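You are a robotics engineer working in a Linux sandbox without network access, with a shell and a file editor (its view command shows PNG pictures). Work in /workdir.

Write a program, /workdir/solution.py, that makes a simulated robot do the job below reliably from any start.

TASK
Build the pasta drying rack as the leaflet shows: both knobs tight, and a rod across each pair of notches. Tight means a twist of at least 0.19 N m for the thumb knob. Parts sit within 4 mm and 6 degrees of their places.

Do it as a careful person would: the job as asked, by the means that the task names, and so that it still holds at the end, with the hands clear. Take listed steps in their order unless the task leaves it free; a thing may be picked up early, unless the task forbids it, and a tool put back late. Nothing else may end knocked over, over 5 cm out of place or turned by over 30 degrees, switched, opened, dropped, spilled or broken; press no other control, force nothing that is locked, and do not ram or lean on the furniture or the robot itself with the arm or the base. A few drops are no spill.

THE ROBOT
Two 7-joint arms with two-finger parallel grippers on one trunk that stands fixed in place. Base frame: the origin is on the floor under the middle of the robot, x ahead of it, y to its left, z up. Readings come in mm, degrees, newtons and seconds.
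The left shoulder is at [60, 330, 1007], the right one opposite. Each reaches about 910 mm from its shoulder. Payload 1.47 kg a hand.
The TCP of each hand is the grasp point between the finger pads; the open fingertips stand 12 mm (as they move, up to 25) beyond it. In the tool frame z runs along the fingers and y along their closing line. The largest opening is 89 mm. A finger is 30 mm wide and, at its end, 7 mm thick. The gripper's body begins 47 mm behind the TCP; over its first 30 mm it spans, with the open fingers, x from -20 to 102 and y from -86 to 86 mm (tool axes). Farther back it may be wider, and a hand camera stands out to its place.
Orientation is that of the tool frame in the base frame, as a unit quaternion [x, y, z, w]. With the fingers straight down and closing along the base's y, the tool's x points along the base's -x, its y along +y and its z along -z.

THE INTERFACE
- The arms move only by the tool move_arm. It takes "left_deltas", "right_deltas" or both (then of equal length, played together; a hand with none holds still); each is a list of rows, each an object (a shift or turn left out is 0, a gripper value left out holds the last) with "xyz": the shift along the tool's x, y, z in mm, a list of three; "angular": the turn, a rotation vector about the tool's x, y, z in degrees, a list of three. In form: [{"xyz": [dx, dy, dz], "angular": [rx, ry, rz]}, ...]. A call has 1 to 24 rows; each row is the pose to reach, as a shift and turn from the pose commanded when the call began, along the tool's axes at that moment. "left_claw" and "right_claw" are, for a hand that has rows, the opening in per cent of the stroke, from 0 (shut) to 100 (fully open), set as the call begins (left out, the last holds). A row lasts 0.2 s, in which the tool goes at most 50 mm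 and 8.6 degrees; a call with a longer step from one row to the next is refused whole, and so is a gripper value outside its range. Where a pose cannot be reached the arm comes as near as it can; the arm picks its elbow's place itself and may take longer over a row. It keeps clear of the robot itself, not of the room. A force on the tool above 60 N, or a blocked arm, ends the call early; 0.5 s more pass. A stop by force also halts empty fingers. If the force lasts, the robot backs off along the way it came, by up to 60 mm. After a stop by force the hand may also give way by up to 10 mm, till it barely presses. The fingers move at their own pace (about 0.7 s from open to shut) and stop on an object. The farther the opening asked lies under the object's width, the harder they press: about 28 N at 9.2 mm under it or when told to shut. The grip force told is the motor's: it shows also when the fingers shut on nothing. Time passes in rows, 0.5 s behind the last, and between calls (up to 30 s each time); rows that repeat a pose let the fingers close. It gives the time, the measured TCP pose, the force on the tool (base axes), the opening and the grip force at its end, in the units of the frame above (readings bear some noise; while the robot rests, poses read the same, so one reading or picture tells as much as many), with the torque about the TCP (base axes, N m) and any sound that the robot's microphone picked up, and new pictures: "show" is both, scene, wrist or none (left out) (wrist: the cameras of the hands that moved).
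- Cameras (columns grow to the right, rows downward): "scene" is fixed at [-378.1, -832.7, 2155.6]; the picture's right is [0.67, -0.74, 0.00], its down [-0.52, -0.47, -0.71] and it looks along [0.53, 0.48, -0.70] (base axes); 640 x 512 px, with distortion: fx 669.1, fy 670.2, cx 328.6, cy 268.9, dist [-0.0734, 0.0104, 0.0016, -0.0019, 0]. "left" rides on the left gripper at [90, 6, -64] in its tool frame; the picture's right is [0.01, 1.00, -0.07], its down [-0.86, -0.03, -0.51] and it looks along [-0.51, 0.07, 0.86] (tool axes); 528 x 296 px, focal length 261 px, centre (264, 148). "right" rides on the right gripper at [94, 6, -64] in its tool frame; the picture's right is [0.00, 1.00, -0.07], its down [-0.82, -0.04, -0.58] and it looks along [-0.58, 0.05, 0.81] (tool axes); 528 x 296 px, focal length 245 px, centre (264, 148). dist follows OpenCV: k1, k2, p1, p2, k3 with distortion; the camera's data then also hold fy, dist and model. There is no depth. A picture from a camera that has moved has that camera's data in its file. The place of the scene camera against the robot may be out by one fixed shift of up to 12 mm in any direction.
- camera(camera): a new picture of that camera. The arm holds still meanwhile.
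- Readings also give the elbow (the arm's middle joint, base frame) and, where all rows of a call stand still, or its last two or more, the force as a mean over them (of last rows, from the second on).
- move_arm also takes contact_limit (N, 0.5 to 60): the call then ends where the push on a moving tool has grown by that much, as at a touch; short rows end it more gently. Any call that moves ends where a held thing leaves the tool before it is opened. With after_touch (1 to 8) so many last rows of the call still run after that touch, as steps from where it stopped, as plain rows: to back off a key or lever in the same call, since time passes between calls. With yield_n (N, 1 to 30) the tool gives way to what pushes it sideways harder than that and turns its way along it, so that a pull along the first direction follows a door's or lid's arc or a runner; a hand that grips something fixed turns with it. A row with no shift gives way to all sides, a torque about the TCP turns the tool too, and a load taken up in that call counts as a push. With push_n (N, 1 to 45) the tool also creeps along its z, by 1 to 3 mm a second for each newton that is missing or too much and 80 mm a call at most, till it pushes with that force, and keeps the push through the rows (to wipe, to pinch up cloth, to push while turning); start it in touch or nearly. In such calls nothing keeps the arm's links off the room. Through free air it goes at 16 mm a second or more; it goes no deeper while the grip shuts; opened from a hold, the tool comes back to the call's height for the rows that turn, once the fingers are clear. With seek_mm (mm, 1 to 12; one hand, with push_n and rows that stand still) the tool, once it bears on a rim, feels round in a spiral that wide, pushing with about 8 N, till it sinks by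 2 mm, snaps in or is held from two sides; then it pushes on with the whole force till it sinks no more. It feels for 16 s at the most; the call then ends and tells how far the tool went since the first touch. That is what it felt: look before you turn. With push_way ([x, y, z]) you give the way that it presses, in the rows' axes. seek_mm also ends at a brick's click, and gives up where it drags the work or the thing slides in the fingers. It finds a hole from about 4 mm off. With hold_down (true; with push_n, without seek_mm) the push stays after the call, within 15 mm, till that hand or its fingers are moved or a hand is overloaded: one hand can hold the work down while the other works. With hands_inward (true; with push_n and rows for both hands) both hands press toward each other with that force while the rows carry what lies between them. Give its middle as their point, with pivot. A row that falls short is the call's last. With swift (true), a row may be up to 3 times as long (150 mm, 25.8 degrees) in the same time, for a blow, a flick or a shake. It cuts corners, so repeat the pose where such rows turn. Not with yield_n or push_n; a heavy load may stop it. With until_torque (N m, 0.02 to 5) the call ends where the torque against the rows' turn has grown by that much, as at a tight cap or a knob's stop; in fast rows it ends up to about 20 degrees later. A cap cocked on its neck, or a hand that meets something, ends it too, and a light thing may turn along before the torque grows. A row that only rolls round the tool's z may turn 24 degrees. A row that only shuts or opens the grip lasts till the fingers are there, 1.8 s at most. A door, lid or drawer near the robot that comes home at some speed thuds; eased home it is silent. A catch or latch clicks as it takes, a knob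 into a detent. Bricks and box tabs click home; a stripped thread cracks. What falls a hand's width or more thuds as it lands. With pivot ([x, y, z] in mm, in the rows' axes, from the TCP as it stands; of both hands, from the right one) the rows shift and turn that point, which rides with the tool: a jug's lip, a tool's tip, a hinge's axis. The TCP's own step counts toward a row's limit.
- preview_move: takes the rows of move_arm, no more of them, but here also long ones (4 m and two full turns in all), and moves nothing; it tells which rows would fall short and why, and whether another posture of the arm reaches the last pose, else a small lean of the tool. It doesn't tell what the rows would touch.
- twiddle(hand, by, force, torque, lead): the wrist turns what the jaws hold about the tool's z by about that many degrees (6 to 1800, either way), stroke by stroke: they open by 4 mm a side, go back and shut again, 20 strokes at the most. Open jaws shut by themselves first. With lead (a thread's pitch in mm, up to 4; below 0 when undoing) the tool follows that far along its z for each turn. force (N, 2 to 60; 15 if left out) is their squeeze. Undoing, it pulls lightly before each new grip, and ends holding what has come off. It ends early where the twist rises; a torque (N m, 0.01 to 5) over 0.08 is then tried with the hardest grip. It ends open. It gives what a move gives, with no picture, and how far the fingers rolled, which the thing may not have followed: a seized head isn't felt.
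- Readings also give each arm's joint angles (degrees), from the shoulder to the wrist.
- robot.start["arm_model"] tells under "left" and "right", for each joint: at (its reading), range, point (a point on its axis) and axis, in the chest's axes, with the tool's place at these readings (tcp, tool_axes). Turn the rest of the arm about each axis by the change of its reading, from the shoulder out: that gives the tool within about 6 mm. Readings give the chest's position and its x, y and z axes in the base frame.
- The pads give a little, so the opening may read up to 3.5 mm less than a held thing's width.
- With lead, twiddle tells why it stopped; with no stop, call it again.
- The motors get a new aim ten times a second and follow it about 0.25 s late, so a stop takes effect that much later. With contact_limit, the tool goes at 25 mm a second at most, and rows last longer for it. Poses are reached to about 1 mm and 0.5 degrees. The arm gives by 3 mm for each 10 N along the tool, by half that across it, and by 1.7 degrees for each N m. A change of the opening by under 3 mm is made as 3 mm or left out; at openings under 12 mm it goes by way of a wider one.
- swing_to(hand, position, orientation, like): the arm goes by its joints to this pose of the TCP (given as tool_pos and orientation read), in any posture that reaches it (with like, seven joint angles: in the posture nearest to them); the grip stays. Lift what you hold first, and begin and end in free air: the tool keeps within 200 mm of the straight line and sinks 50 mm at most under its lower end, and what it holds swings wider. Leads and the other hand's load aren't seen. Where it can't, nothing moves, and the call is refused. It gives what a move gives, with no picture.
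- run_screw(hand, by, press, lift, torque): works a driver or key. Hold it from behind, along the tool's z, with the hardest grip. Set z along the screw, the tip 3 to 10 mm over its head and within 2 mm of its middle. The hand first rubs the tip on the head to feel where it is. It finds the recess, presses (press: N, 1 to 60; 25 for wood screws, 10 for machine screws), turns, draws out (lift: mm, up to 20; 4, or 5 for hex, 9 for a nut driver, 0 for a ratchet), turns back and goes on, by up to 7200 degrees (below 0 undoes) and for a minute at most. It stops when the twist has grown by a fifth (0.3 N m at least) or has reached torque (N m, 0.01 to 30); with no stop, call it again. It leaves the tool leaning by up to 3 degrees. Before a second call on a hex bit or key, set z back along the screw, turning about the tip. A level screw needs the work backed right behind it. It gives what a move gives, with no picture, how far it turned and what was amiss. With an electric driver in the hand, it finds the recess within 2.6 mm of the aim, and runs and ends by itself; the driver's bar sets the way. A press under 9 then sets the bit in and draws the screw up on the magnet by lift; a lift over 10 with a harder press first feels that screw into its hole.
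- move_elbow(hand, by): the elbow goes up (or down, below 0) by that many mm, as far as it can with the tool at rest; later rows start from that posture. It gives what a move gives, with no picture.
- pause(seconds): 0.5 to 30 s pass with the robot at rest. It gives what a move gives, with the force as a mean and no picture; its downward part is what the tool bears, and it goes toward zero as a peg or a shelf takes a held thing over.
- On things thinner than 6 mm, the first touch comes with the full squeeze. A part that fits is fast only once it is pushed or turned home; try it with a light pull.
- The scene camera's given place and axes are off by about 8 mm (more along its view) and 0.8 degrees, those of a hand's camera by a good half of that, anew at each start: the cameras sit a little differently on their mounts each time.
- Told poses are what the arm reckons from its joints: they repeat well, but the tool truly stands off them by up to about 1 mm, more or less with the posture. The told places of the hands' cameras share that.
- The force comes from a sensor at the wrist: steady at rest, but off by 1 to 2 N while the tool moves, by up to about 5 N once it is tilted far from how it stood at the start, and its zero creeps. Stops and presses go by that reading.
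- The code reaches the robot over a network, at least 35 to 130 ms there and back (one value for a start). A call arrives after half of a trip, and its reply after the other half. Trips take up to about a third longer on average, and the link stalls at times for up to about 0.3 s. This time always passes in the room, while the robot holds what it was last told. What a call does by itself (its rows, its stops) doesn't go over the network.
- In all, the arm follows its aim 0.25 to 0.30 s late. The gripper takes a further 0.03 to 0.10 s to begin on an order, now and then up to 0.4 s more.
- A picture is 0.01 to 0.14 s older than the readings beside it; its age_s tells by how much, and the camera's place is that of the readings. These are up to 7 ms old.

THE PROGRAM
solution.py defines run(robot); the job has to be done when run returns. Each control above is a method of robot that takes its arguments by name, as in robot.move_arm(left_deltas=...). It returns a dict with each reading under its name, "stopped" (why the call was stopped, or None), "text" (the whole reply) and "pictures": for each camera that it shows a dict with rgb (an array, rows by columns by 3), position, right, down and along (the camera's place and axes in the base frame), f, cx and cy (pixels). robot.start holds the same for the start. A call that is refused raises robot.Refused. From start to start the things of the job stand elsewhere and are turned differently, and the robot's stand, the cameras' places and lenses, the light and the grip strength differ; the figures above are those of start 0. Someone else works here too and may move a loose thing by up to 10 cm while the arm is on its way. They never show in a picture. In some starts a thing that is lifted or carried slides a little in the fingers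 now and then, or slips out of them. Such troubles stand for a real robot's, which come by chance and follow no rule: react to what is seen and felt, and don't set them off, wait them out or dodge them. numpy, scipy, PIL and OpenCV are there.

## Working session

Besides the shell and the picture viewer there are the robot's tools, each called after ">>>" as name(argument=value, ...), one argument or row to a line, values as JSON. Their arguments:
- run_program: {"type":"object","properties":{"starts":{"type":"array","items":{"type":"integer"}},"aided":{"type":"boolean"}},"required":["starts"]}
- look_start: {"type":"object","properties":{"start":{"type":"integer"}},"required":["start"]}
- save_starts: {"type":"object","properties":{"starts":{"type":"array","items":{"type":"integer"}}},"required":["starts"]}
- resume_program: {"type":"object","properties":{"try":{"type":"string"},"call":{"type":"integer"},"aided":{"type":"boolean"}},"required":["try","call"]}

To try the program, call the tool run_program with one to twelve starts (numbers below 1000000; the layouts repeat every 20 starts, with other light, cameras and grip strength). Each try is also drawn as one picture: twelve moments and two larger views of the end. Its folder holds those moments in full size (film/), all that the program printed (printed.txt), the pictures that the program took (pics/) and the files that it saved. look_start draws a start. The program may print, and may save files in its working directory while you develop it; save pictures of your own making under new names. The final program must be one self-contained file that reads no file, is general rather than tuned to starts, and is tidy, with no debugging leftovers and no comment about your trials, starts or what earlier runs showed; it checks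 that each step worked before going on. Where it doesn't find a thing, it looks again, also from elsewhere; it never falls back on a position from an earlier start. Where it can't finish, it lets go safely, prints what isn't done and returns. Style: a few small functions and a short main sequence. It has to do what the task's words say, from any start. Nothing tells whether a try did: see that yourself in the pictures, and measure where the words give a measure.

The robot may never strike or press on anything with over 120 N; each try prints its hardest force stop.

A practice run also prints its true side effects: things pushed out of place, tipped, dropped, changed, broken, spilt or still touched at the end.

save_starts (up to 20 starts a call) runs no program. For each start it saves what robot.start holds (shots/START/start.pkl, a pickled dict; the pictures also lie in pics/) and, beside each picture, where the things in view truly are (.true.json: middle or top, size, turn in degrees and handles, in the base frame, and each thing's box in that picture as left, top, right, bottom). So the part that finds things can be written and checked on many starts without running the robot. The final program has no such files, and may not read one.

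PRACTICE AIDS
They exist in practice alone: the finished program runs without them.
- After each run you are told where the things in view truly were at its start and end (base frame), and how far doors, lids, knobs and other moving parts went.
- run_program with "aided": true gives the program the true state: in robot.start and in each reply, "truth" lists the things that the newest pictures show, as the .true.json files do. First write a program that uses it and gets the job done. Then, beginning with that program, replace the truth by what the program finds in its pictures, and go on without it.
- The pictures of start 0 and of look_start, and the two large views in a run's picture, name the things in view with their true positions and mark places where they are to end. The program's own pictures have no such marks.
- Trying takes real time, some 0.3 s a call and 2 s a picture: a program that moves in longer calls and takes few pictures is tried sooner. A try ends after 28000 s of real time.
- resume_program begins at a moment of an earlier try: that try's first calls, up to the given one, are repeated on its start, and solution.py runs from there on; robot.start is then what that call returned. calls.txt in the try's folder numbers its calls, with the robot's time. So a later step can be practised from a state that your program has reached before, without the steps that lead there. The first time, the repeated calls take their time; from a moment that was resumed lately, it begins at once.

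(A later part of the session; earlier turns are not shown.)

>>> run_program(
  starts=[280,281,282,283,285,287,288,289,292,293,295,296],
  aided=true,
)

```text
start 280: the program ran to its end; ended at 1296 s after 542 calls; force stops 0; side effects: none; picture: runs/034_start280/film.png
truly, at the start (base frame, mm): green marble base middle [663.0, -67.0, 750.0], turned -91.0 degrees; rack post middle [679.0, 317.0, 847.0], turned -89.0 degrees; notched crossbar middle [497.0, 232.0, 755.0], turned -86.0 degrees; rack post middle [688.0, 195.0, 847.0], turned -86.0 degrees; notched crossbar middle [556.0, 236.0, 755.0], turned -86.0 degrees; drying rod middle [556.0, -364.0, 760.0], turned -177.0 degrees; drying rod middle [595.0, -362.0, 760.0], turned -177.0 degrees; drying rod middle [635.0, -360.0, 760.0], turned -177.0 degrees; drying rod middle [675.0, -358.0, 760.0], turned -177.0 degrees; drying rod middle [713.0, -357.0, 760.0], turned 3.0 degrees; drying rod middle [753.0, -355.0, 760.0], turned 3.0 degrees; thumb knob middle [711.0, 348.0, 754.0], turned 105.0 degrees; thumb knob middle [643.0, 353.0, 754.0], turned 165.0 degrees; blue drying mat middle [598.0, 240.0, 748.0], turned -86.0 degrees
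truly, at the end (base frame, mm): green marble base middle [663.0, -67.0, 750.0], turned -91.0 degrees; rack post middle [665.0, 25.0, 849.0], turned -90.0 degrees; notched crossbar middle [665.0, 25.0, 929.0], turned -1.0 degrees; rack post middle [662.0, -158.0, 849.0], turned -1.0 degrees; notched crossbar middle [662.0, -158.0, 929.0], turned 179.0 degrees; drying rod middle [562.0, -64.0, 934.0], turned -1.0 degrees; drying rod middle [595.0, -64.0, 934.0], turned -1.0 degrees; drying rod middle [627.0, -65.0, 934.0], turned -1.0 degrees; drying rod middle [700.0, -65.0, 934.0], turned -1.0 degrees; drying rod middle [733.0, -67.0, 934.0], turned 179.0 degrees; drying rod middle [765.0, -66.0, 934.0], turned -1.0 degrees; thumb knob middle [665.0, 25.0, 951.0], turned -110.0 degrees; thumb knob middle [662.0, -158.0, 951.0], turned 62.0 degrees
The rack is built.

start 281: the program ran to its end; ended at 1228 s after 537 calls; force stops 0; side effects: none; picture: runs/034_start281/film.png
truly, at the start (base frame, mm): green marble base middle [574.0, 107.0, 762.0], turned -33.0 degrees; rack post middle [680.0, 495.0, 864.0], turned 84.0 degrees; notched crossbar middle [479.0, 431.0, 767.0], turned -93.0 degrees; rack post middle [673.0, 367.0, 864.0], turned -93.0 degrees; notched crossbar middle [540.0, 427.0, 767.0], turned -93.0 degrees; drying rod middle [467.0, -222.0, 771.0], turned 165.0 degrees; drying rod middle [505.0, -233.0, 771.0], turned 165.0 degrees; drying rod middle [542.0, -243.0, 771.0], turned -15.0 degrees; drying rod middle [581.0, -253.0, 771.0], turned -15.0 degrees; drying rod middle [620.0, -264.0, 771.0], turned -15.0 degrees; drying rod middle [658.0, -275.0, 771.0], turned -15.0 degrees; thumb knob middle [660.0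, 297.0, 766.0], turned -71.0 degrees; thumb knob middle [612.0, 319.0, 766.0], turned 30.0 degrees; purple drying mat middle [562.0, -248.0, 758.0], turned -105.0 degrees; blue drying mat middle [585.0, 425.0, 760.0], turned -93.0 degrees
truly, at the end (base frame, mm): green marble base middle [574.0, 107.0, 762.0], turned -33.0 degrees; rack post middle [494.0, 160.0, 866.0], turned 57.0 degrees; notched crossbar middle [494.0, 160.0, 951.0], turned -124.0 degrees; rack post middle [654.0, 53.0, 866.0], turned -123.0 degrees; notched crossbar middle [654.0, 53.0, 951.0], turned -124.0 degrees; drying rod middle [553.0, 75.0, 956.0], turned 57.0 degrees; drying rod middle [633.0, 196.0, 956.0], turned 56.0 degrees; drying rod middle [534.0, 47.0, 956.0], turned -124.0 degrees; drying rod middle [614.0, 166.0, 956.0], turned 56.0 degrees; drying rod middle [516.0, 18.0, 956.0], turned -124.0 degrees; drying rod middle [596.0, 139.0, 956.0], turned 56.0 degrees; thumb knob middle [654.0, 53.0, 973.0], turned 163.0 degrees; thumb knob middle [494.0, 160.0, 973.0], turned -13.0 degrees
The rack is built.

start 282: the program ran to its end; ended at 1923 s after 904 calls; force stops 0; side effects: none; picture: runs/034_start282/film.png
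truly, at the start (base frame, mm): green marble base middle [443.0, 119.0, 762.0], turned -100.0 degrees; rack post middle [453.0, 534.0, 862.0], turned 93.0 degrees; notched crossbar middle [263.0, 450.0, 767.0], turned -87.0 degrees; rack post middle [460.0, 408.0, 862.0], turned -87.0 degrees; notched crossbar middle [324.0, 454.0, 767.0], turned -87.0 degrees; drying rod middle [393.0, -296.0, 773.0], turned 36.0 degrees; drying rod middle [423.0, -275.0, 773.0], turned 36.0 degrees; drying rod middle [453.0, -253.0, 773.0], turned 36.0 degrees; drying rod middle [483.0, -232.0, 773.0], turned 36.0 degrees; drying rod middle [514.0, -210.0, 773.0], turned -144.0 degrees; drying rod middle [544.0, -189.0, 773.0], turned -144.0 degrees; thumb knob middle [399.0, 342.0, 766.0], turned -126.0 degrees; thumb knob middle [547.0, 552.0, 757.0], turned -43.0 degrees; pasta rack leaflet middle [681.0, 266.0, 875.0], turned -90.0 degrees; blue drying mat middle [368.0, 456.0, 760.0], turned -87.0 degrees; purple drying mat middle [469.0, -243.0, 759.0], turned -54.0 degrees
truly, at the end (base frame, mm): green marble base middle [443.0, 119.0, 762.0], turned -100.0 degrees; rack post middle [460.0, 212.0, 864.0], turned 78.0 degrees; notched crossbar middle [460.0, 212.0, 947.0], turned 169.0 degrees; rack post middle [427.0, 27.0, 864.0], turned -100.0 degrees; notched crossbar middle [426.0, 27.0, 947.0], turned 170.0 degrees; drying rod middle [480.0, 113.0, 953.0], turned -10.0 degrees; drying rod middle [340.0, 137.0, 953.0], turned 170.0 degrees; drying rod middle [514.0, 106.0, 953.0], turned 170.0 degrees; drying rod middle [373.0, 132.0, 953.0], turned 170.0 degrees; drying rod middle [546.0, 100.0, 953.0], turned -10.0 degrees; drying rod middle [406.0, 126.0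, 953.0], turned 170.0 degrees; thumb knob middle [427.0, 27.0, 969.0], turned -130.0 degrees; thumb knob middle [460.0, 212.0, 969.0], turned -62.0 degrees; blue drying mat middle [368.0, 456.0, 760.0], turned -87.0 degrees
Setback: a knob is no longer where it was.
Setback: a knob is no longer where it was.
Setback: a knob is no longer where it was.
Setback: a knob is no longer where it was.
Setback: a knob is no longer where it was.
The rack is built.

start 283: the program ran to its end; ended at 474 s after 266 calls; force stops 0; side effects: none; picture: runs/034_start283/film.png
truly, at the start (base frame, mm): green marble base middle [459.0, 46.0, 758.0], turned -134.0 degrees; rack post middle [520.0, 428.0, 852.0], turned 86.0 degrees; notched crossbar middle [330.0, 386.0, 763.0], turned -98.0 degrees; rack post middle [503.0, 311.0, 852.0], turned -98.0 degrees; notched crossbar middle [387.0, 378.0, 763.0], turned -98.0 degrees; drying rod middle [330.0, -283.0, 770.0], turned 175.0 degrees; drying rod middle [370.0, -287.0, 770.0], turned 175.0 degrees; drying rod middle [410.0, -291.0, 770.0], turned 175.0 degrees; drying rod middle [450.0, -294.0, 770.0], turned 175.0 degrees; drying rod middle [488.0, -298.0, 770.0], turned -5.0 degrees; drying rod middle [528.0, -302.0, 770.0], turned -5.0 degrees; thumb knob middle [473.0, 273.0, 762.0], turned -34.0 degrees; thumb knob middle [417.0, 258.0, 762.0], turned 15.0 degrees; purple drying mat middle [429.0, -292.0, 756.0], turned -95.0 degrees; pasta rack leaflet middle [725.0, 92.0, 885.0], turned -94.0 degrees; blue drying mat middle [428.0, 372.0, 757.0], turned -98.0 degrees
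truly, at the end (base frame, mm): green marble base middle [459.0, 46.0, 758.0], turned -134.0 degrees; rack post middle [521.0, 110.0, 854.0], turned 46.0 degrees; notched crossbar middle [501.0, 22.0, 783.0], turned -124.0 degrees; rack post middle [399.0, -18.0, 854.0], turned -134.0 degrees; notched crossbar middle [399.0, -18.0, 932.0], turned 131.0 degrees; drying rod middle [330.0, -283.0, 770.0], turned 175.0 degrees; drying rod middle [370.0, -287.0, 770.0], turned 175.0 degrees; drying rod middle [410.0, -291.0, 770.0], turned 175.0 degrees; drying rod middle [450.0, -294.0, 770.0], turned 175.0 degrees; drying rod middle [488.0, -298.0, 770.0], turned -5.0 degrees; drying rod middle [528.0, -302.0, 770.0], turned -5.0 degrees; thumb knob middle [473.0, 273.0, 762.0], turned -34.0 degrees; thumb knob middle [417.0, 258.0, 762.0], turned 15.0 degrees; blue drying mat middle [428.0, 372.0, 757.0], turned -98.0 degrees; purple drying mat middle [429.0, -292.0, 756.0], turned -95.0 degrees
Setback: the base does not show clearly.
Setback: a crossbar is no longer where it was.
Setback: there is no crossbar that can be taken.
Setback: there is no crossbar that can be taken.
Setback: there is no crossbar that can be taken.
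Setback: there is no crossbar that can be taken.
Setback: there is no crossbar that can be taken.
Not done: crossbar, knob, knob, rod, rod, rod, rod, rod, rod.

start 285: the program ran to its end; ended at 1235 s after 540 calls; force stops 0; side effects: none; picture: runs/034_start285/film.png
truly, at the start (base frame, mm): green marble base middle [414.0, 13.0, 744.0], turned -88.0 degrees; rack post middle [485.0, 380.0, 836.0], turned 93.0 degrees; notched crossbar middle [311.0, 302.0, 749.0], turned -87.0 degrees; rack post middle [492.0, 265.0, 836.0], turned -87.0 degrees; notched crossbar middle [367.0, 305.0, 749.0], turned -87.0 degrees; drying rod middle [331.0, -279.0, 754.0], turned 0.0 degrees; drying rod middle [372.0, -280.0, 754.0], turned 0.0 degrees; drying rod middle [415.0, -280.0, 754.0], turned 180.0 degrees; drying rod middle [456.0, -280.0, 754.0], turned 180.0 degrees; drying rod middle [497.0, -280.0, 754.0], turned 180.0 degrees; drying rod middle [538.0, -280.0, 754.0], turned 180.0 degrees; thumb knob middle [554.0, 280.0, 744.0], turned 86.0 degrees; thumb knob middle [521.0, 316.0, 748.0], turned -116.0 degrees; purple drying mat middle [435.0, -280.0, 741.0], turned -90.0 degrees; blue drying mat middle [407.0, 308.0, 742.0], turned -87.0 degrees; pasta rack leaflet middle [692.0, -69.0, 857.0], turned -92.0 degrees
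truly, at the end (base frame, mm): green marble base middle [415.0, 13.0, 744.0], turned -90.0 degrees; rack post middle [415.0, 100.0, 838.0], turned 91.0 degrees; notched crossbar middle [416.0, 100.0, 915.0], turned -1.0 degrees; rack post middle [415.0, -74.0, 838.0], turned -180.0 degrees; notched crossbar middle [415.0, -74.0, 915.0], turned 179.0 degrees; drying rod middle [350.0, 14.0, 920.0], turned 180.0 degrees; drying rod middle [381.0, 15.0, 920.0], turned 180.0 degrees; drying rod middle [319.0, 14.0, 920.0], turned 0.0 degrees; drying rod middle [481.0, 13.0, 920.0], turned 0.0 degrees; drying rod middle [511.0, 10.0, 920.0], turned 0.0 degrees; drying rod middle [450.0, 12.0, 920.0], turned 0.0 degrees; thumb knob middle [415.0, 100.0, 935.0], turned -16.0 degrees; thumb knob middle [415.0, -74.0, 935.0], turned 143.0 degrees; blue drying mat middle [407.0, 308.0, 742.0], turned -87.0 degrees
The rack is built.

start 287: the program ran to its end; ended at 1246 s after 542 calls; force stops 0; side effects: none; picture: runs/034_start287/film.png
truly, at the start (base frame, mm): green marble base middle [530.0, 6.0, 760.0], turned -3.0 degrees; rack post middle [647.0, 405.0, 862.0], turned 84.0 degrees; notched crossbar middle [443.0, 352.0, 766.0], turned -96.0 degrees; rack post middle [634.0, 278.0, 862.0], turned -96.0 degrees; notched crossbar middle [504.0, 345.0, 766.0], turned -96.0 degrees; drying rod middle [369.0, -211.0, 770.0], turned 165.0 degrees; drying rod middle [406.0, -221.0, 770.0], turned 165.0 degrees; drying rod middle [441.0, -230.0, 770.0], turned -15.0 degrees; drying rod middle [478.0, -240.0, 770.0], turned -15.0 degrees; drying rod middle [515.0, -250.0, 770.0], turned -15.0 degrees; drying rod middle [552.0, -260.0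, 770.0], turned -15.0 degrees; thumb knob middle [700.0, 347.0, 760.0], turned 81.0 degrees; thumb knob middle [562.0, 251.0, 765.0], turned 70.0 degrees; purple drying mat middle [460.0, -235.0, 757.0], turned -105.0 degrees; blue drying mat middle [549.0, 340.0, 758.0], turned -96.0 degrees; pasta rack leaflet middle [787.0, 0.0, 869.0], turned -90.0 degrees
truly, at the end (base frame, mm): green marble base middle [530.0, 6.0, 760.0], turned -3.0 degrees; rack post middle [434.0, 11.0, 865.0], turned 88.0 degrees; notched crossbar middle [434.0, 11.0, 949.0], turned 87.0 degrees; rack post middle [626.0, 1.0, 865.0], turned -93.0 degrees; notched crossbar middle [627.0, 1.0, 949.0], turned 87.0 degrees; drying rod middle [532.0, 45.0, 955.0], turned -93.0 degrees; drying rod middle [535.0, 78.0, 955.0], turned -93.0 degrees; drying rod middle [535.0, 112.0, 955.0], turned 87.0 degrees; drying rod middle [530.0, -32.0, 955.0], turned -93.0 degrees; drying rod middle [527.0, -66.0, 955.0], turned -93.0 degrees; drying rod middle [526.0, -100.0, 955.0], turned -93.0 degrees; thumb knob middle [434.0, 11.0, 972.0], turned 155.0 degrees; thumb knob middle [626.0, 1.0, 972.0], turned -176.0 degrees
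The rack is built.

start 288: the program ran to its end; ended at 1336 s after 631 calls; force stops 0; side effects: none; picture: runs/034_start288/film.png
truly, at the start (base frame, mm): green marble base middle [591.0, 118.0, 753.0], turned -170.0 degrees; rack post middle [639.0, 482.0, 852.0], turned 11.0 degrees; notched crossbar middle [455.0, 394.0, 758.0], turned -85.0 degrees; rack post middle [650.0, 359.0, 852.0], turned -85.0 degrees; notched crossbar middle [515.0, 399.0, 758.0], turned -85.0 degrees; drying rod middle [521.0, -283.0, 762.0], turned 18.0 degrees; drying rod middle [556.0, -271.0, 762.0], turned 18.0 degrees; drying rod middle [593.0, -259.0, 762.0], turned -162.0 degrees; drying rod middle [629.0, -247.0, 762.0], turned -162.0 degrees; drying rod middle [665.0, -236.0, 762.0], turned -162.0 degrees; drying rod middle [700.0, -224.0, 762.0], turned -162.0 degrees; thumb knob middle [748.0, 283.0, 749.0], turned 161.0 degrees; thumb knob middle [593.0, 289.0, 757.0], turned -143.0 degrees; purple drying mat middle [610.0, -253.0, 749.0], turned -72.0 degrees; blue drying mat middle [558.0, 402.0, 751.0], turned -85.0 degrees
truly, at the end (base frame, mm): green marble base middle [591.0, 118.0, 753.0], turned -170.0 degrees; rack post middle [499.0, 102.0, 854.0], turned 10.0 degrees; notched crossbar middle [499.0, 102.0, 935.0], turned 100.0 degrees; rack post middle [682.0, 134.0, 854.0], turned -82.0 degrees; notched crossbar middle [682.0, 134.0, 935.0], turned 101.0 degrees; drying rod middle [582.0, 154.0, 941.0], turned 100.0 degrees; drying rod middle [606.0, 17.0, 941.0], turned 100.0 degrees; drying rod middle [578.0, 187.0, 941.0], turned 100.0 degrees; drying rod middle [601.0, 49.0, 941.0], turned -80.0 degrees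; drying rod middle [572.0, 219.0, 941.0], turned 100.0 degrees; drying rod middle [597.0, 82.0, 941.0], turned -80.0 degrees; thumb knob middle [499.0, 102.0, 957.0], turned -75.0 degrees; thumb knob middle [682.0, 134.0, 957.0], turned 41.0 degrees
Setback: a post is no longer where it was.
The rack is built.

start 289: the program ran to its end; ended at 1227 s after 560 calls; force stops 0; side effects: none; picture: runs/034_start289/film.png
truly, at the start (base frame, mm): green marble base middle [584.0, 55.0, 763.0], turned -57.0 degrees; rack post middle [683.0, 423.0, 862.0], turned 84.0 degrees; notched crossbar middle [483.0, 371.0, 768.0], turned -96.0 degrees; rack post middle [669.0, 298.0, 862.0], turned -96.0 degrees; notched crossbar middle [543.0, 364.0, 768.0], turned -96.0 degrees; drying rod middle [444.0, -232.0, 772.0], turned -5.0 degrees; drying rod middle [483.0, -235.0, 772.0], turned -5.0 degrees; drying rod middle [521.0, -238.0, 772.0], turned -5.0 degrees; drying rod middle [560.0, -241.0, 772.0], turned -5.0 degrees; drying rod middle [600.0, -244.0, 772.0], turned 175.0 degrees; drying rod middle [639.0, -247.0, 772.0], turned 175.0 degrees; thumb knob middle [708.0, 250.0, 767.0], turned 103.0 degrees; thumb knob middle [555.0, 221.0, 760.0], turned 75.0 degrees; purple drying mat middle [542.0, -240.0, 759.0], turned -95.0 degrees
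truly, at the end (base frame, mm): green marble base middle [584.0, 55.0, 763.0], turned -57.0 degrees; rack post middle [532.0, 133.0, 864.0], turned 35.0 degrees; notched crossbar middle [532.0, 134.0, 947.0], turned -147.0 degrees; rack post middle [636.0, -23.0, 864.0], turned -146.0 degrees; notched crossbar middle [637.0, -23.0, 947.0], turned -147.0 degrees; drying rod middle [498.0, -2.0, 952.0], turned 34.0 degrees; drying rod middle [526.0, 16.0, 952.0], turned 34.0 degrees; drying rod middle [553.0, 36.0, 952.0], turned -146.0 degrees; drying rod middle [615.0, 76.0, 952.0], turned 34.0 degrees; drying rod middle [643.0, 94.0, 952.0], turned 34.0 degrees; drying rod middle [672.0, 113.0, 952.0], turned 34.0 degrees; thumb knob middle [636.0, -23.0, 969.0], turned 125.0 degrees; thumb knob middle [532.0, 133.0, 969.0], turned 20.0 degrees
Setback: a post did not come up.
The rack is built.

start 292: the program ran to its end; ended at 1148 s after 520 calls; force stops 0; side effects: none; picture: runs/034_start292/film.png
truly, at the start (base frame, mm): green marble base middle [485.0, 137.0, 754.0], turned -100.0 degrees; rack post middle [479.0, 532.0, 854.0], turned 96.0 degrees; notched crossbar middle [294.0, 438.0, 759.0], turned -84.0 degrees; rack post middle [493.0, 407.0, 854.0], turned -84.0 degrees; notched crossbar middle [355.0, 445.0, 759.0], turned -84.0 degrees; drying rod middle [390.0, -206.0, 763.0], turned -2.0 degrees; drying rod middle [431.0, -207.0, 763.0], turned 178.0 degrees; drying rod middle [468.0, -209.0, 763.0], turned -2.0 degrees; drying rod middle [507.0, -210.0, 763.0], turned -2.0 degrees; drying rod middle [545.0, -211.0, 763.0], turned -2.0 degrees; drying rod middle [584.0, -212.0, 763.0], turned -2.0 degrees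; thumb knob middle [534.0, 359.0, 758.0], turned -75.0 degrees; thumb knob middle [432.0, 331.0, 758.0], turned -17.0 degrees; purple drying mat middle [488.0, -209.0, 750.0], turned -92.0 degrees; blue drying mat middle [399.0, 449.0, 752.0], turned -84.0 degrees; pasta rack leaflet middle [718.0, 177.0, 874.0], turned -85.0 degrees
truly, at the end (base frame, mm): green marble base middle [485.0, 137.0, 754.0], turned -100.0 degrees; rack post middle [502.0, 230.0, 856.0], turned 80.0 degrees; notched crossbar middle [502.0, 230.0, 939.0], turned 170.0 degrees; rack post middle [470.0, 44.0, 856.0], turned -99.0 degrees; notched crossbar middle [470.0, 44.0, 939.0], turned 170.0 degrees; drying rod middle [416.0, 150.0, 945.0], turned -10.0 degrees; drying rod middle [449.0, 144.0, 945.0], turned 170.0 degrees; drying rod middle [383.0, 155.0, 945.0], turned -10.0 degrees; drying rod middle [523.0, 131.0, 945.0], turned -10.0 degrees; drying rod middle [556.0, 125.0, 945.0], turned -10.0 degrees; drying rod middle [588.0, 118.0, 945.0], turned -10.0 degrees; thumb knob middle [470.0, 44.0, 961.0], turned -160.0 degrees; thumb knob middle [502.0, 230.0, 961.0], turned -3.0 degrees; blue drying mat middle [399.0, 449.0, 752.0], turned -84.0 degrees
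The rack is built.

start 293: the program ran to its end; ended at 1238 s after 527 calls; force stops 0; side effects: none; picture: runs/034_start293/film.png
truly, at the start (base frame, mm): green marble base middle [382.0, 111.0, 757.0], turned 82.0 degrees; rack post middle [478.0, 490.0, 859.0], turned 90.0 degrees; notched crossbar middle [280.0, 413.0, 762.0], turned -90.0 degrees; rack post middle [479.0, 361.0, 859.0], turned -90.0 degrees; notched crossbar middle [342.0, 414.0, 762.0], turned -90.0 degrees; drying rod middle [305.0, -169.0, 766.0], turned 0.0 degrees; drying rod middle [348.0, -169.0, 766.0], turned 0.0 degrees; drying rod middle [391.0, -168.0, 766.0], turned 0.0 degrees; drying rod middle [433.0, -168.0, 766.0], turned 0.0 degrees; drying rod middle [478.0, -168.0, 766.0], turned -180.0 degrees; drying rod middle [521.0, -168.0, 766.0], turned -180.0 degrees; thumb knob middle [414.0, 515.0, 761.0], turned -3.0 degrees; thumb knob middle [252.0, 459.0, 761.0], turned 173.0 degrees; blue drying mat middle [387.0, 414.0, 754.0], turned -90.0 degrees; purple drying mat middle [413.0, -168.0, 752.0], turned -90.0 degrees; pasta rack leaflet middle [681.0, 142.0, 876.0], turned -90.0 degrees
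truly, at the end (base frame, mm): green marble base middle [382.0, 111.0, 757.0], turned 82.0 degrees; rack post middle [395.0, 207.0, 861.0], turned 84.0 degrees; notched crossbar middle [395.0, 207.0, 946.0], turned 172.0 degrees; rack post middle [369.0, 15.0, 861.0], turned -96.0 degrees; notched crossbar middle [370.0, 15.0, 946.0], turned 172.0 degrees; drying rod middle [311.0, 120.0, 952.0], turned -8.0 degrees; drying rod middle [345.0, 116.0, 952.0], turned -8.0 degrees; drying rod middle [277.0, 126.0, 952.0], turned -8.0 degrees; drying rod middle [455.0, 101.0, 952.0], turned -8.0 degrees; drying rod middle [488.0, 96.0, 952.0], turned 172.0 degrees; drying rod middle [420.0, 106.0, 952.0], turned 172.0 degrees; thumb knob middle [369.0, 15.0, 969.0], turned -88.0 degrees; thumb knob middle [395.0, 207.0, 969.0], turned 76.0 degrees; blue drying mat middle [387.0, 414.0, 754.0], turned -90.0 degrees
The rack is built.

start 295: the program ran to its end; ended at 1365 s after 555 calls; force stops 0; side effects: none; picture: runs/034_start295/film.png
truly, at the start (base frame, mm): green marble base middle [389.0, 90.0, 764.0], turned -175.0 degrees; rack post middle [464.0, 501.0, 861.0], turned 94.0 degrees; notched crossbar middle [247.0, 439.0, 769.0], turned -92.0 degrees; rack post middle [465.0, 379.0, 861.0], turned -90.0 degrees; notched crossbar middle [336.0, 429.0, 769.0], turned -90.0 degrees; drying rod middle [315.0, -182.0, 775.0], turned -5.0 degrees; drying rod middle [353.0, -185.0, 775.0], turned -5.0 degrees; drying rod middle [391.0, -189.0, 775.0], turned 175.0 degrees; drying rod middle [429.0, -192.0, 775.0], turned 175.0 degrees; drying rod middle [467.0, -196.0, 775.0], turned 175.0 degrees; drying rod middle [505.0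, -199.0, 775.0], turned 175.0 degrees; thumb knob middle [508.0, 458.0, 768.0], turned 146.0 degrees; thumb knob middle [469.0, 287.0, 760.0], turned 132.0 degrees; purple drying mat middle [410.0, -191.0, 761.0], turned -95.0 degrees; pasta rack leaflet middle [656.0, 211.0, 888.0], turned -92.0 degrees; blue drying mat middle [378.0, 429.0, 762.0], turned -90.0 degrees
truly, at the end (base frame, mm): green marble base middle [389.0, 90.0, 764.0], turned -175.0 degrees; rack post middle [298.0, 83.0, 863.0], turned 5.0 degrees; notched crossbar middle [298.0, 82.0, 943.0], turned -85.0 degrees; rack post middle [480.0, 99.0, 863.0], turned -84.0 degrees; notched crossbar middle [480.0, 99.0, 943.0], turned 95.0 degrees; drying rod middle [383.0, 159.0, 948.0], turned -85.0 degrees; drying rod middle [381.0, 191.0, 948.0], turned -85.0 degrees; drying rod middle [393.0, 55.0, 948.0], turned 95.0 degrees; drying rod middle [396.0, 22.0, 948.0], turned 95.0 degrees; drying rod middle [399.0, -10.0, 948.0], turned 95.0 degrees; drying rod middle [386.0, 127.0, 948.0], turned -85.0 degrees; thumb knob middle [480.0, 99.0, 964.0], turned -165.0 degrees; thumb knob middle [298.0, 83.0, 964.0], turned 35.0 degrees; blue drying mat middle [384.0, 424.0, 762.0], turned -88.0 degrees
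The rack is built.

start 296: the program ran to its end; ended at 1371 s after 635 calls; force stops 0; side effects: none; picture: runs/034_start296/film.png
truly, at the start (base frame, mm): green marble base middle [423.0, -15.0, 751.0], turned -17.0 degrees; rack post middle [502.0, 322.0, 851.0], turned -2.0 degrees; notched crossbar middle [308.0, 253.0, 757.0], turned -91.0 degrees; rack post middle [500.0, 198.0, 851.0], turned -91.0 degrees; notched crossbar middle [368.0, 252.0, 757.0], turned -91.0 degrees; drying rod middle [322.0, -369.0, 760.0], turned 15.0 degrees; drying rod middle [359.0, -360.0, 760.0], turned 15.0 degrees; drying rod middle [396.0, -350.0, 760.0], turned 15.0 degrees; drying rod middle [432.0, -340.0, 760.0], turned 15.0 degrees; drying rod middle [471.0, -330.0, 760.0], turned -165.0 degrees; drying rod middle [507.0, -320.0, 760.0], turned -165.0 degrees; thumb knob middle [451.0, 342.0, 756.0], turned 10.0 degrees; thumb knob middle [532.0, 133.0, 756.0], turned -8.0 degrees; purple drying mat middle [415.0, -345.0, 747.0], turned -75.0 degrees; pasta rack leaflet middle [701.0, -86.0, 868.0], turned -96.0 degrees; blue drying mat middle [412.0, 251.0, 749.0], turned -91.0 degrees
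truly, at the end (base frame, mm): green marble base middle [423.0, -15.0, 751.0], turned -17.0 degrees; rack post middle [334.0, 13.0, 853.0], turned -17.0 degrees; notched crossbar middle [334.0, 13.0, 936.0], turned -107.0 degrees; rack post middle [513.0, -43.0, 853.0], turned -107.0 degrees; notched crossbar middle [514.0, -43.0, 936.0], turned -107.0 degrees; drying rod middle [435.0, 22.0, 941.0], turned 73.0 degrees; drying rod middle [393.0, -114.0, 941.0], turned 72.0 degrees; drying rod middle [443.0, 53.0, 941.0], turned 73.0 degrees; drying rod middle [403.0, -82.0, 941.0], turned 73.0 degrees; drying rod middle [413.0, -50.0, 941.0], turned -107.0 degrees; drying rod middle [454.0, 85.0, 941.0], turned -107.0 degrees; thumb knob middle [513.0, -43.0, 958.0], turned 148.0 degrees; thumb knob middle [334.0, 13.0, 958.0], turned 58.0 degrees; purple drying mat middle [416.0, -345.0, 747.0], turned -75.0 degrees
The rack is built.
```

```bash
cd /workdir/dev && ls && ls ../runs | tail -5 && python3 chk.py 034 2>&1 | tail -15 && wc -l p1_vision.py p2_arm.py p3_job.py
```

```text
a.png
a1.png
a2.png
at.py
b.png
b28.pkl
bars.py
both.py
build.sh
cache
cache.py
calls.py
carry.py
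chk.py
col.py
core.py
drop.py
e1.py
ed.py
fix13.pkl
good_033.py
grab_hand.py
hand
harness.py
kn.py
knobs.pkl
leaf.json
leaf.py
lib0.py
lib1.py
m1.py
m2.py
m3.py
m4.py
mont.py
move.py
moved.py
new.py
old.py
p1_vision.py
p2_arm.py
p3_job.py
r1.txt
r2.txt
refs.py
replay.py
rodlog.py
rods.py
rp
s1.txt
s2.txt
scenes0.png
scenes1.png
seats.py
show.py
sim.py
simall.sh
slips.py
slips2.py
summ.py
summ2.py
t1.py
t10.py
t11.py
t12.py
t13.py
t14.py
t15.py
t16.py
t17.py
t18.py
t2.py
t3.py
t32.py
t32b.py
t35.py
t35b.py
t4.py
t43.py
t46.py
t5.py
t51.py
t6.py
t7.py
t8.py
t9.py
tip.py
tip2.py
track.py
trunk.py
tw.py
vis0.py
034_start289
034_start292
034_start293
034_start295
034_start296
034_start280 base moved 0mm 0d | post 0.7mm 1d |sbar 1.2mm 0d |knob 0.8mm 0d | rod 2.9mm 0d
034_start281 base moved 0mm 0d | post 1.2mm 0d |sbar 1.2mm 1d |knob 1.2mm 0d | rod 1.6mm 1d
034_start282 base moved 0mm 0d | post 1.2mm 2d |sbar 1.4mm 1d |knob 1.5mm 0d | rod 0.9mm 0d
034_start283 base moved 0mm 0d | post 1.3mm 0d |sbar 174.1mm 10d |knob 335.9mm 0d | rod 434.6mm 39d
034_start285 base moved 1mm -2d | post 0.2mm 1d |sbar 1.0mm 1d |knob 0.4mm 0d | rod 3.1mm 0d
034_start287 base moved 0mm 0d | post 1.0mm 1d |sbar 1.1mm 0d |knob 0.8mm 0d | rod 2.2mm 0d
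034_start288 base moved 0mm 0d | post 1.0mm 2d |sbar 0.8mm 1d |knob 0.8mm 0d | rod 2.9mm 0d
034_start289 base moved 0mm 0d | post 0.8mm 2d |sbar 1.5mm 0d |knob 0.6mm 0d | rod 1.7mm 1d
034_start292 base moved 0mm 0d | post 1.3mm 1d |sbar 1.5mm 0d |knob 1.5mm 0d | rod 1.5mm 0d
034_start293 base moved 0mm 0d | post 0.9mm 2d |sbar 1.8mm 0d |knob 0.9mm 0d | rod 1.8mm 0d
034_start295 base moved 0mm 0d | post 1.1mm 1d |sbar 1.1mm 0d |knob 1.2mm 0d | rod 1.6mm 0d
034_start296 base moved 0mm 0d | post 0.8mm 0d |sbar 1.6mm 0d |knob 1.0mm 0d | rod 1.5mm 1d
  418 p1_vision.py
  248 p2_arm.py
  725 p3_job.py
 1391 total
```

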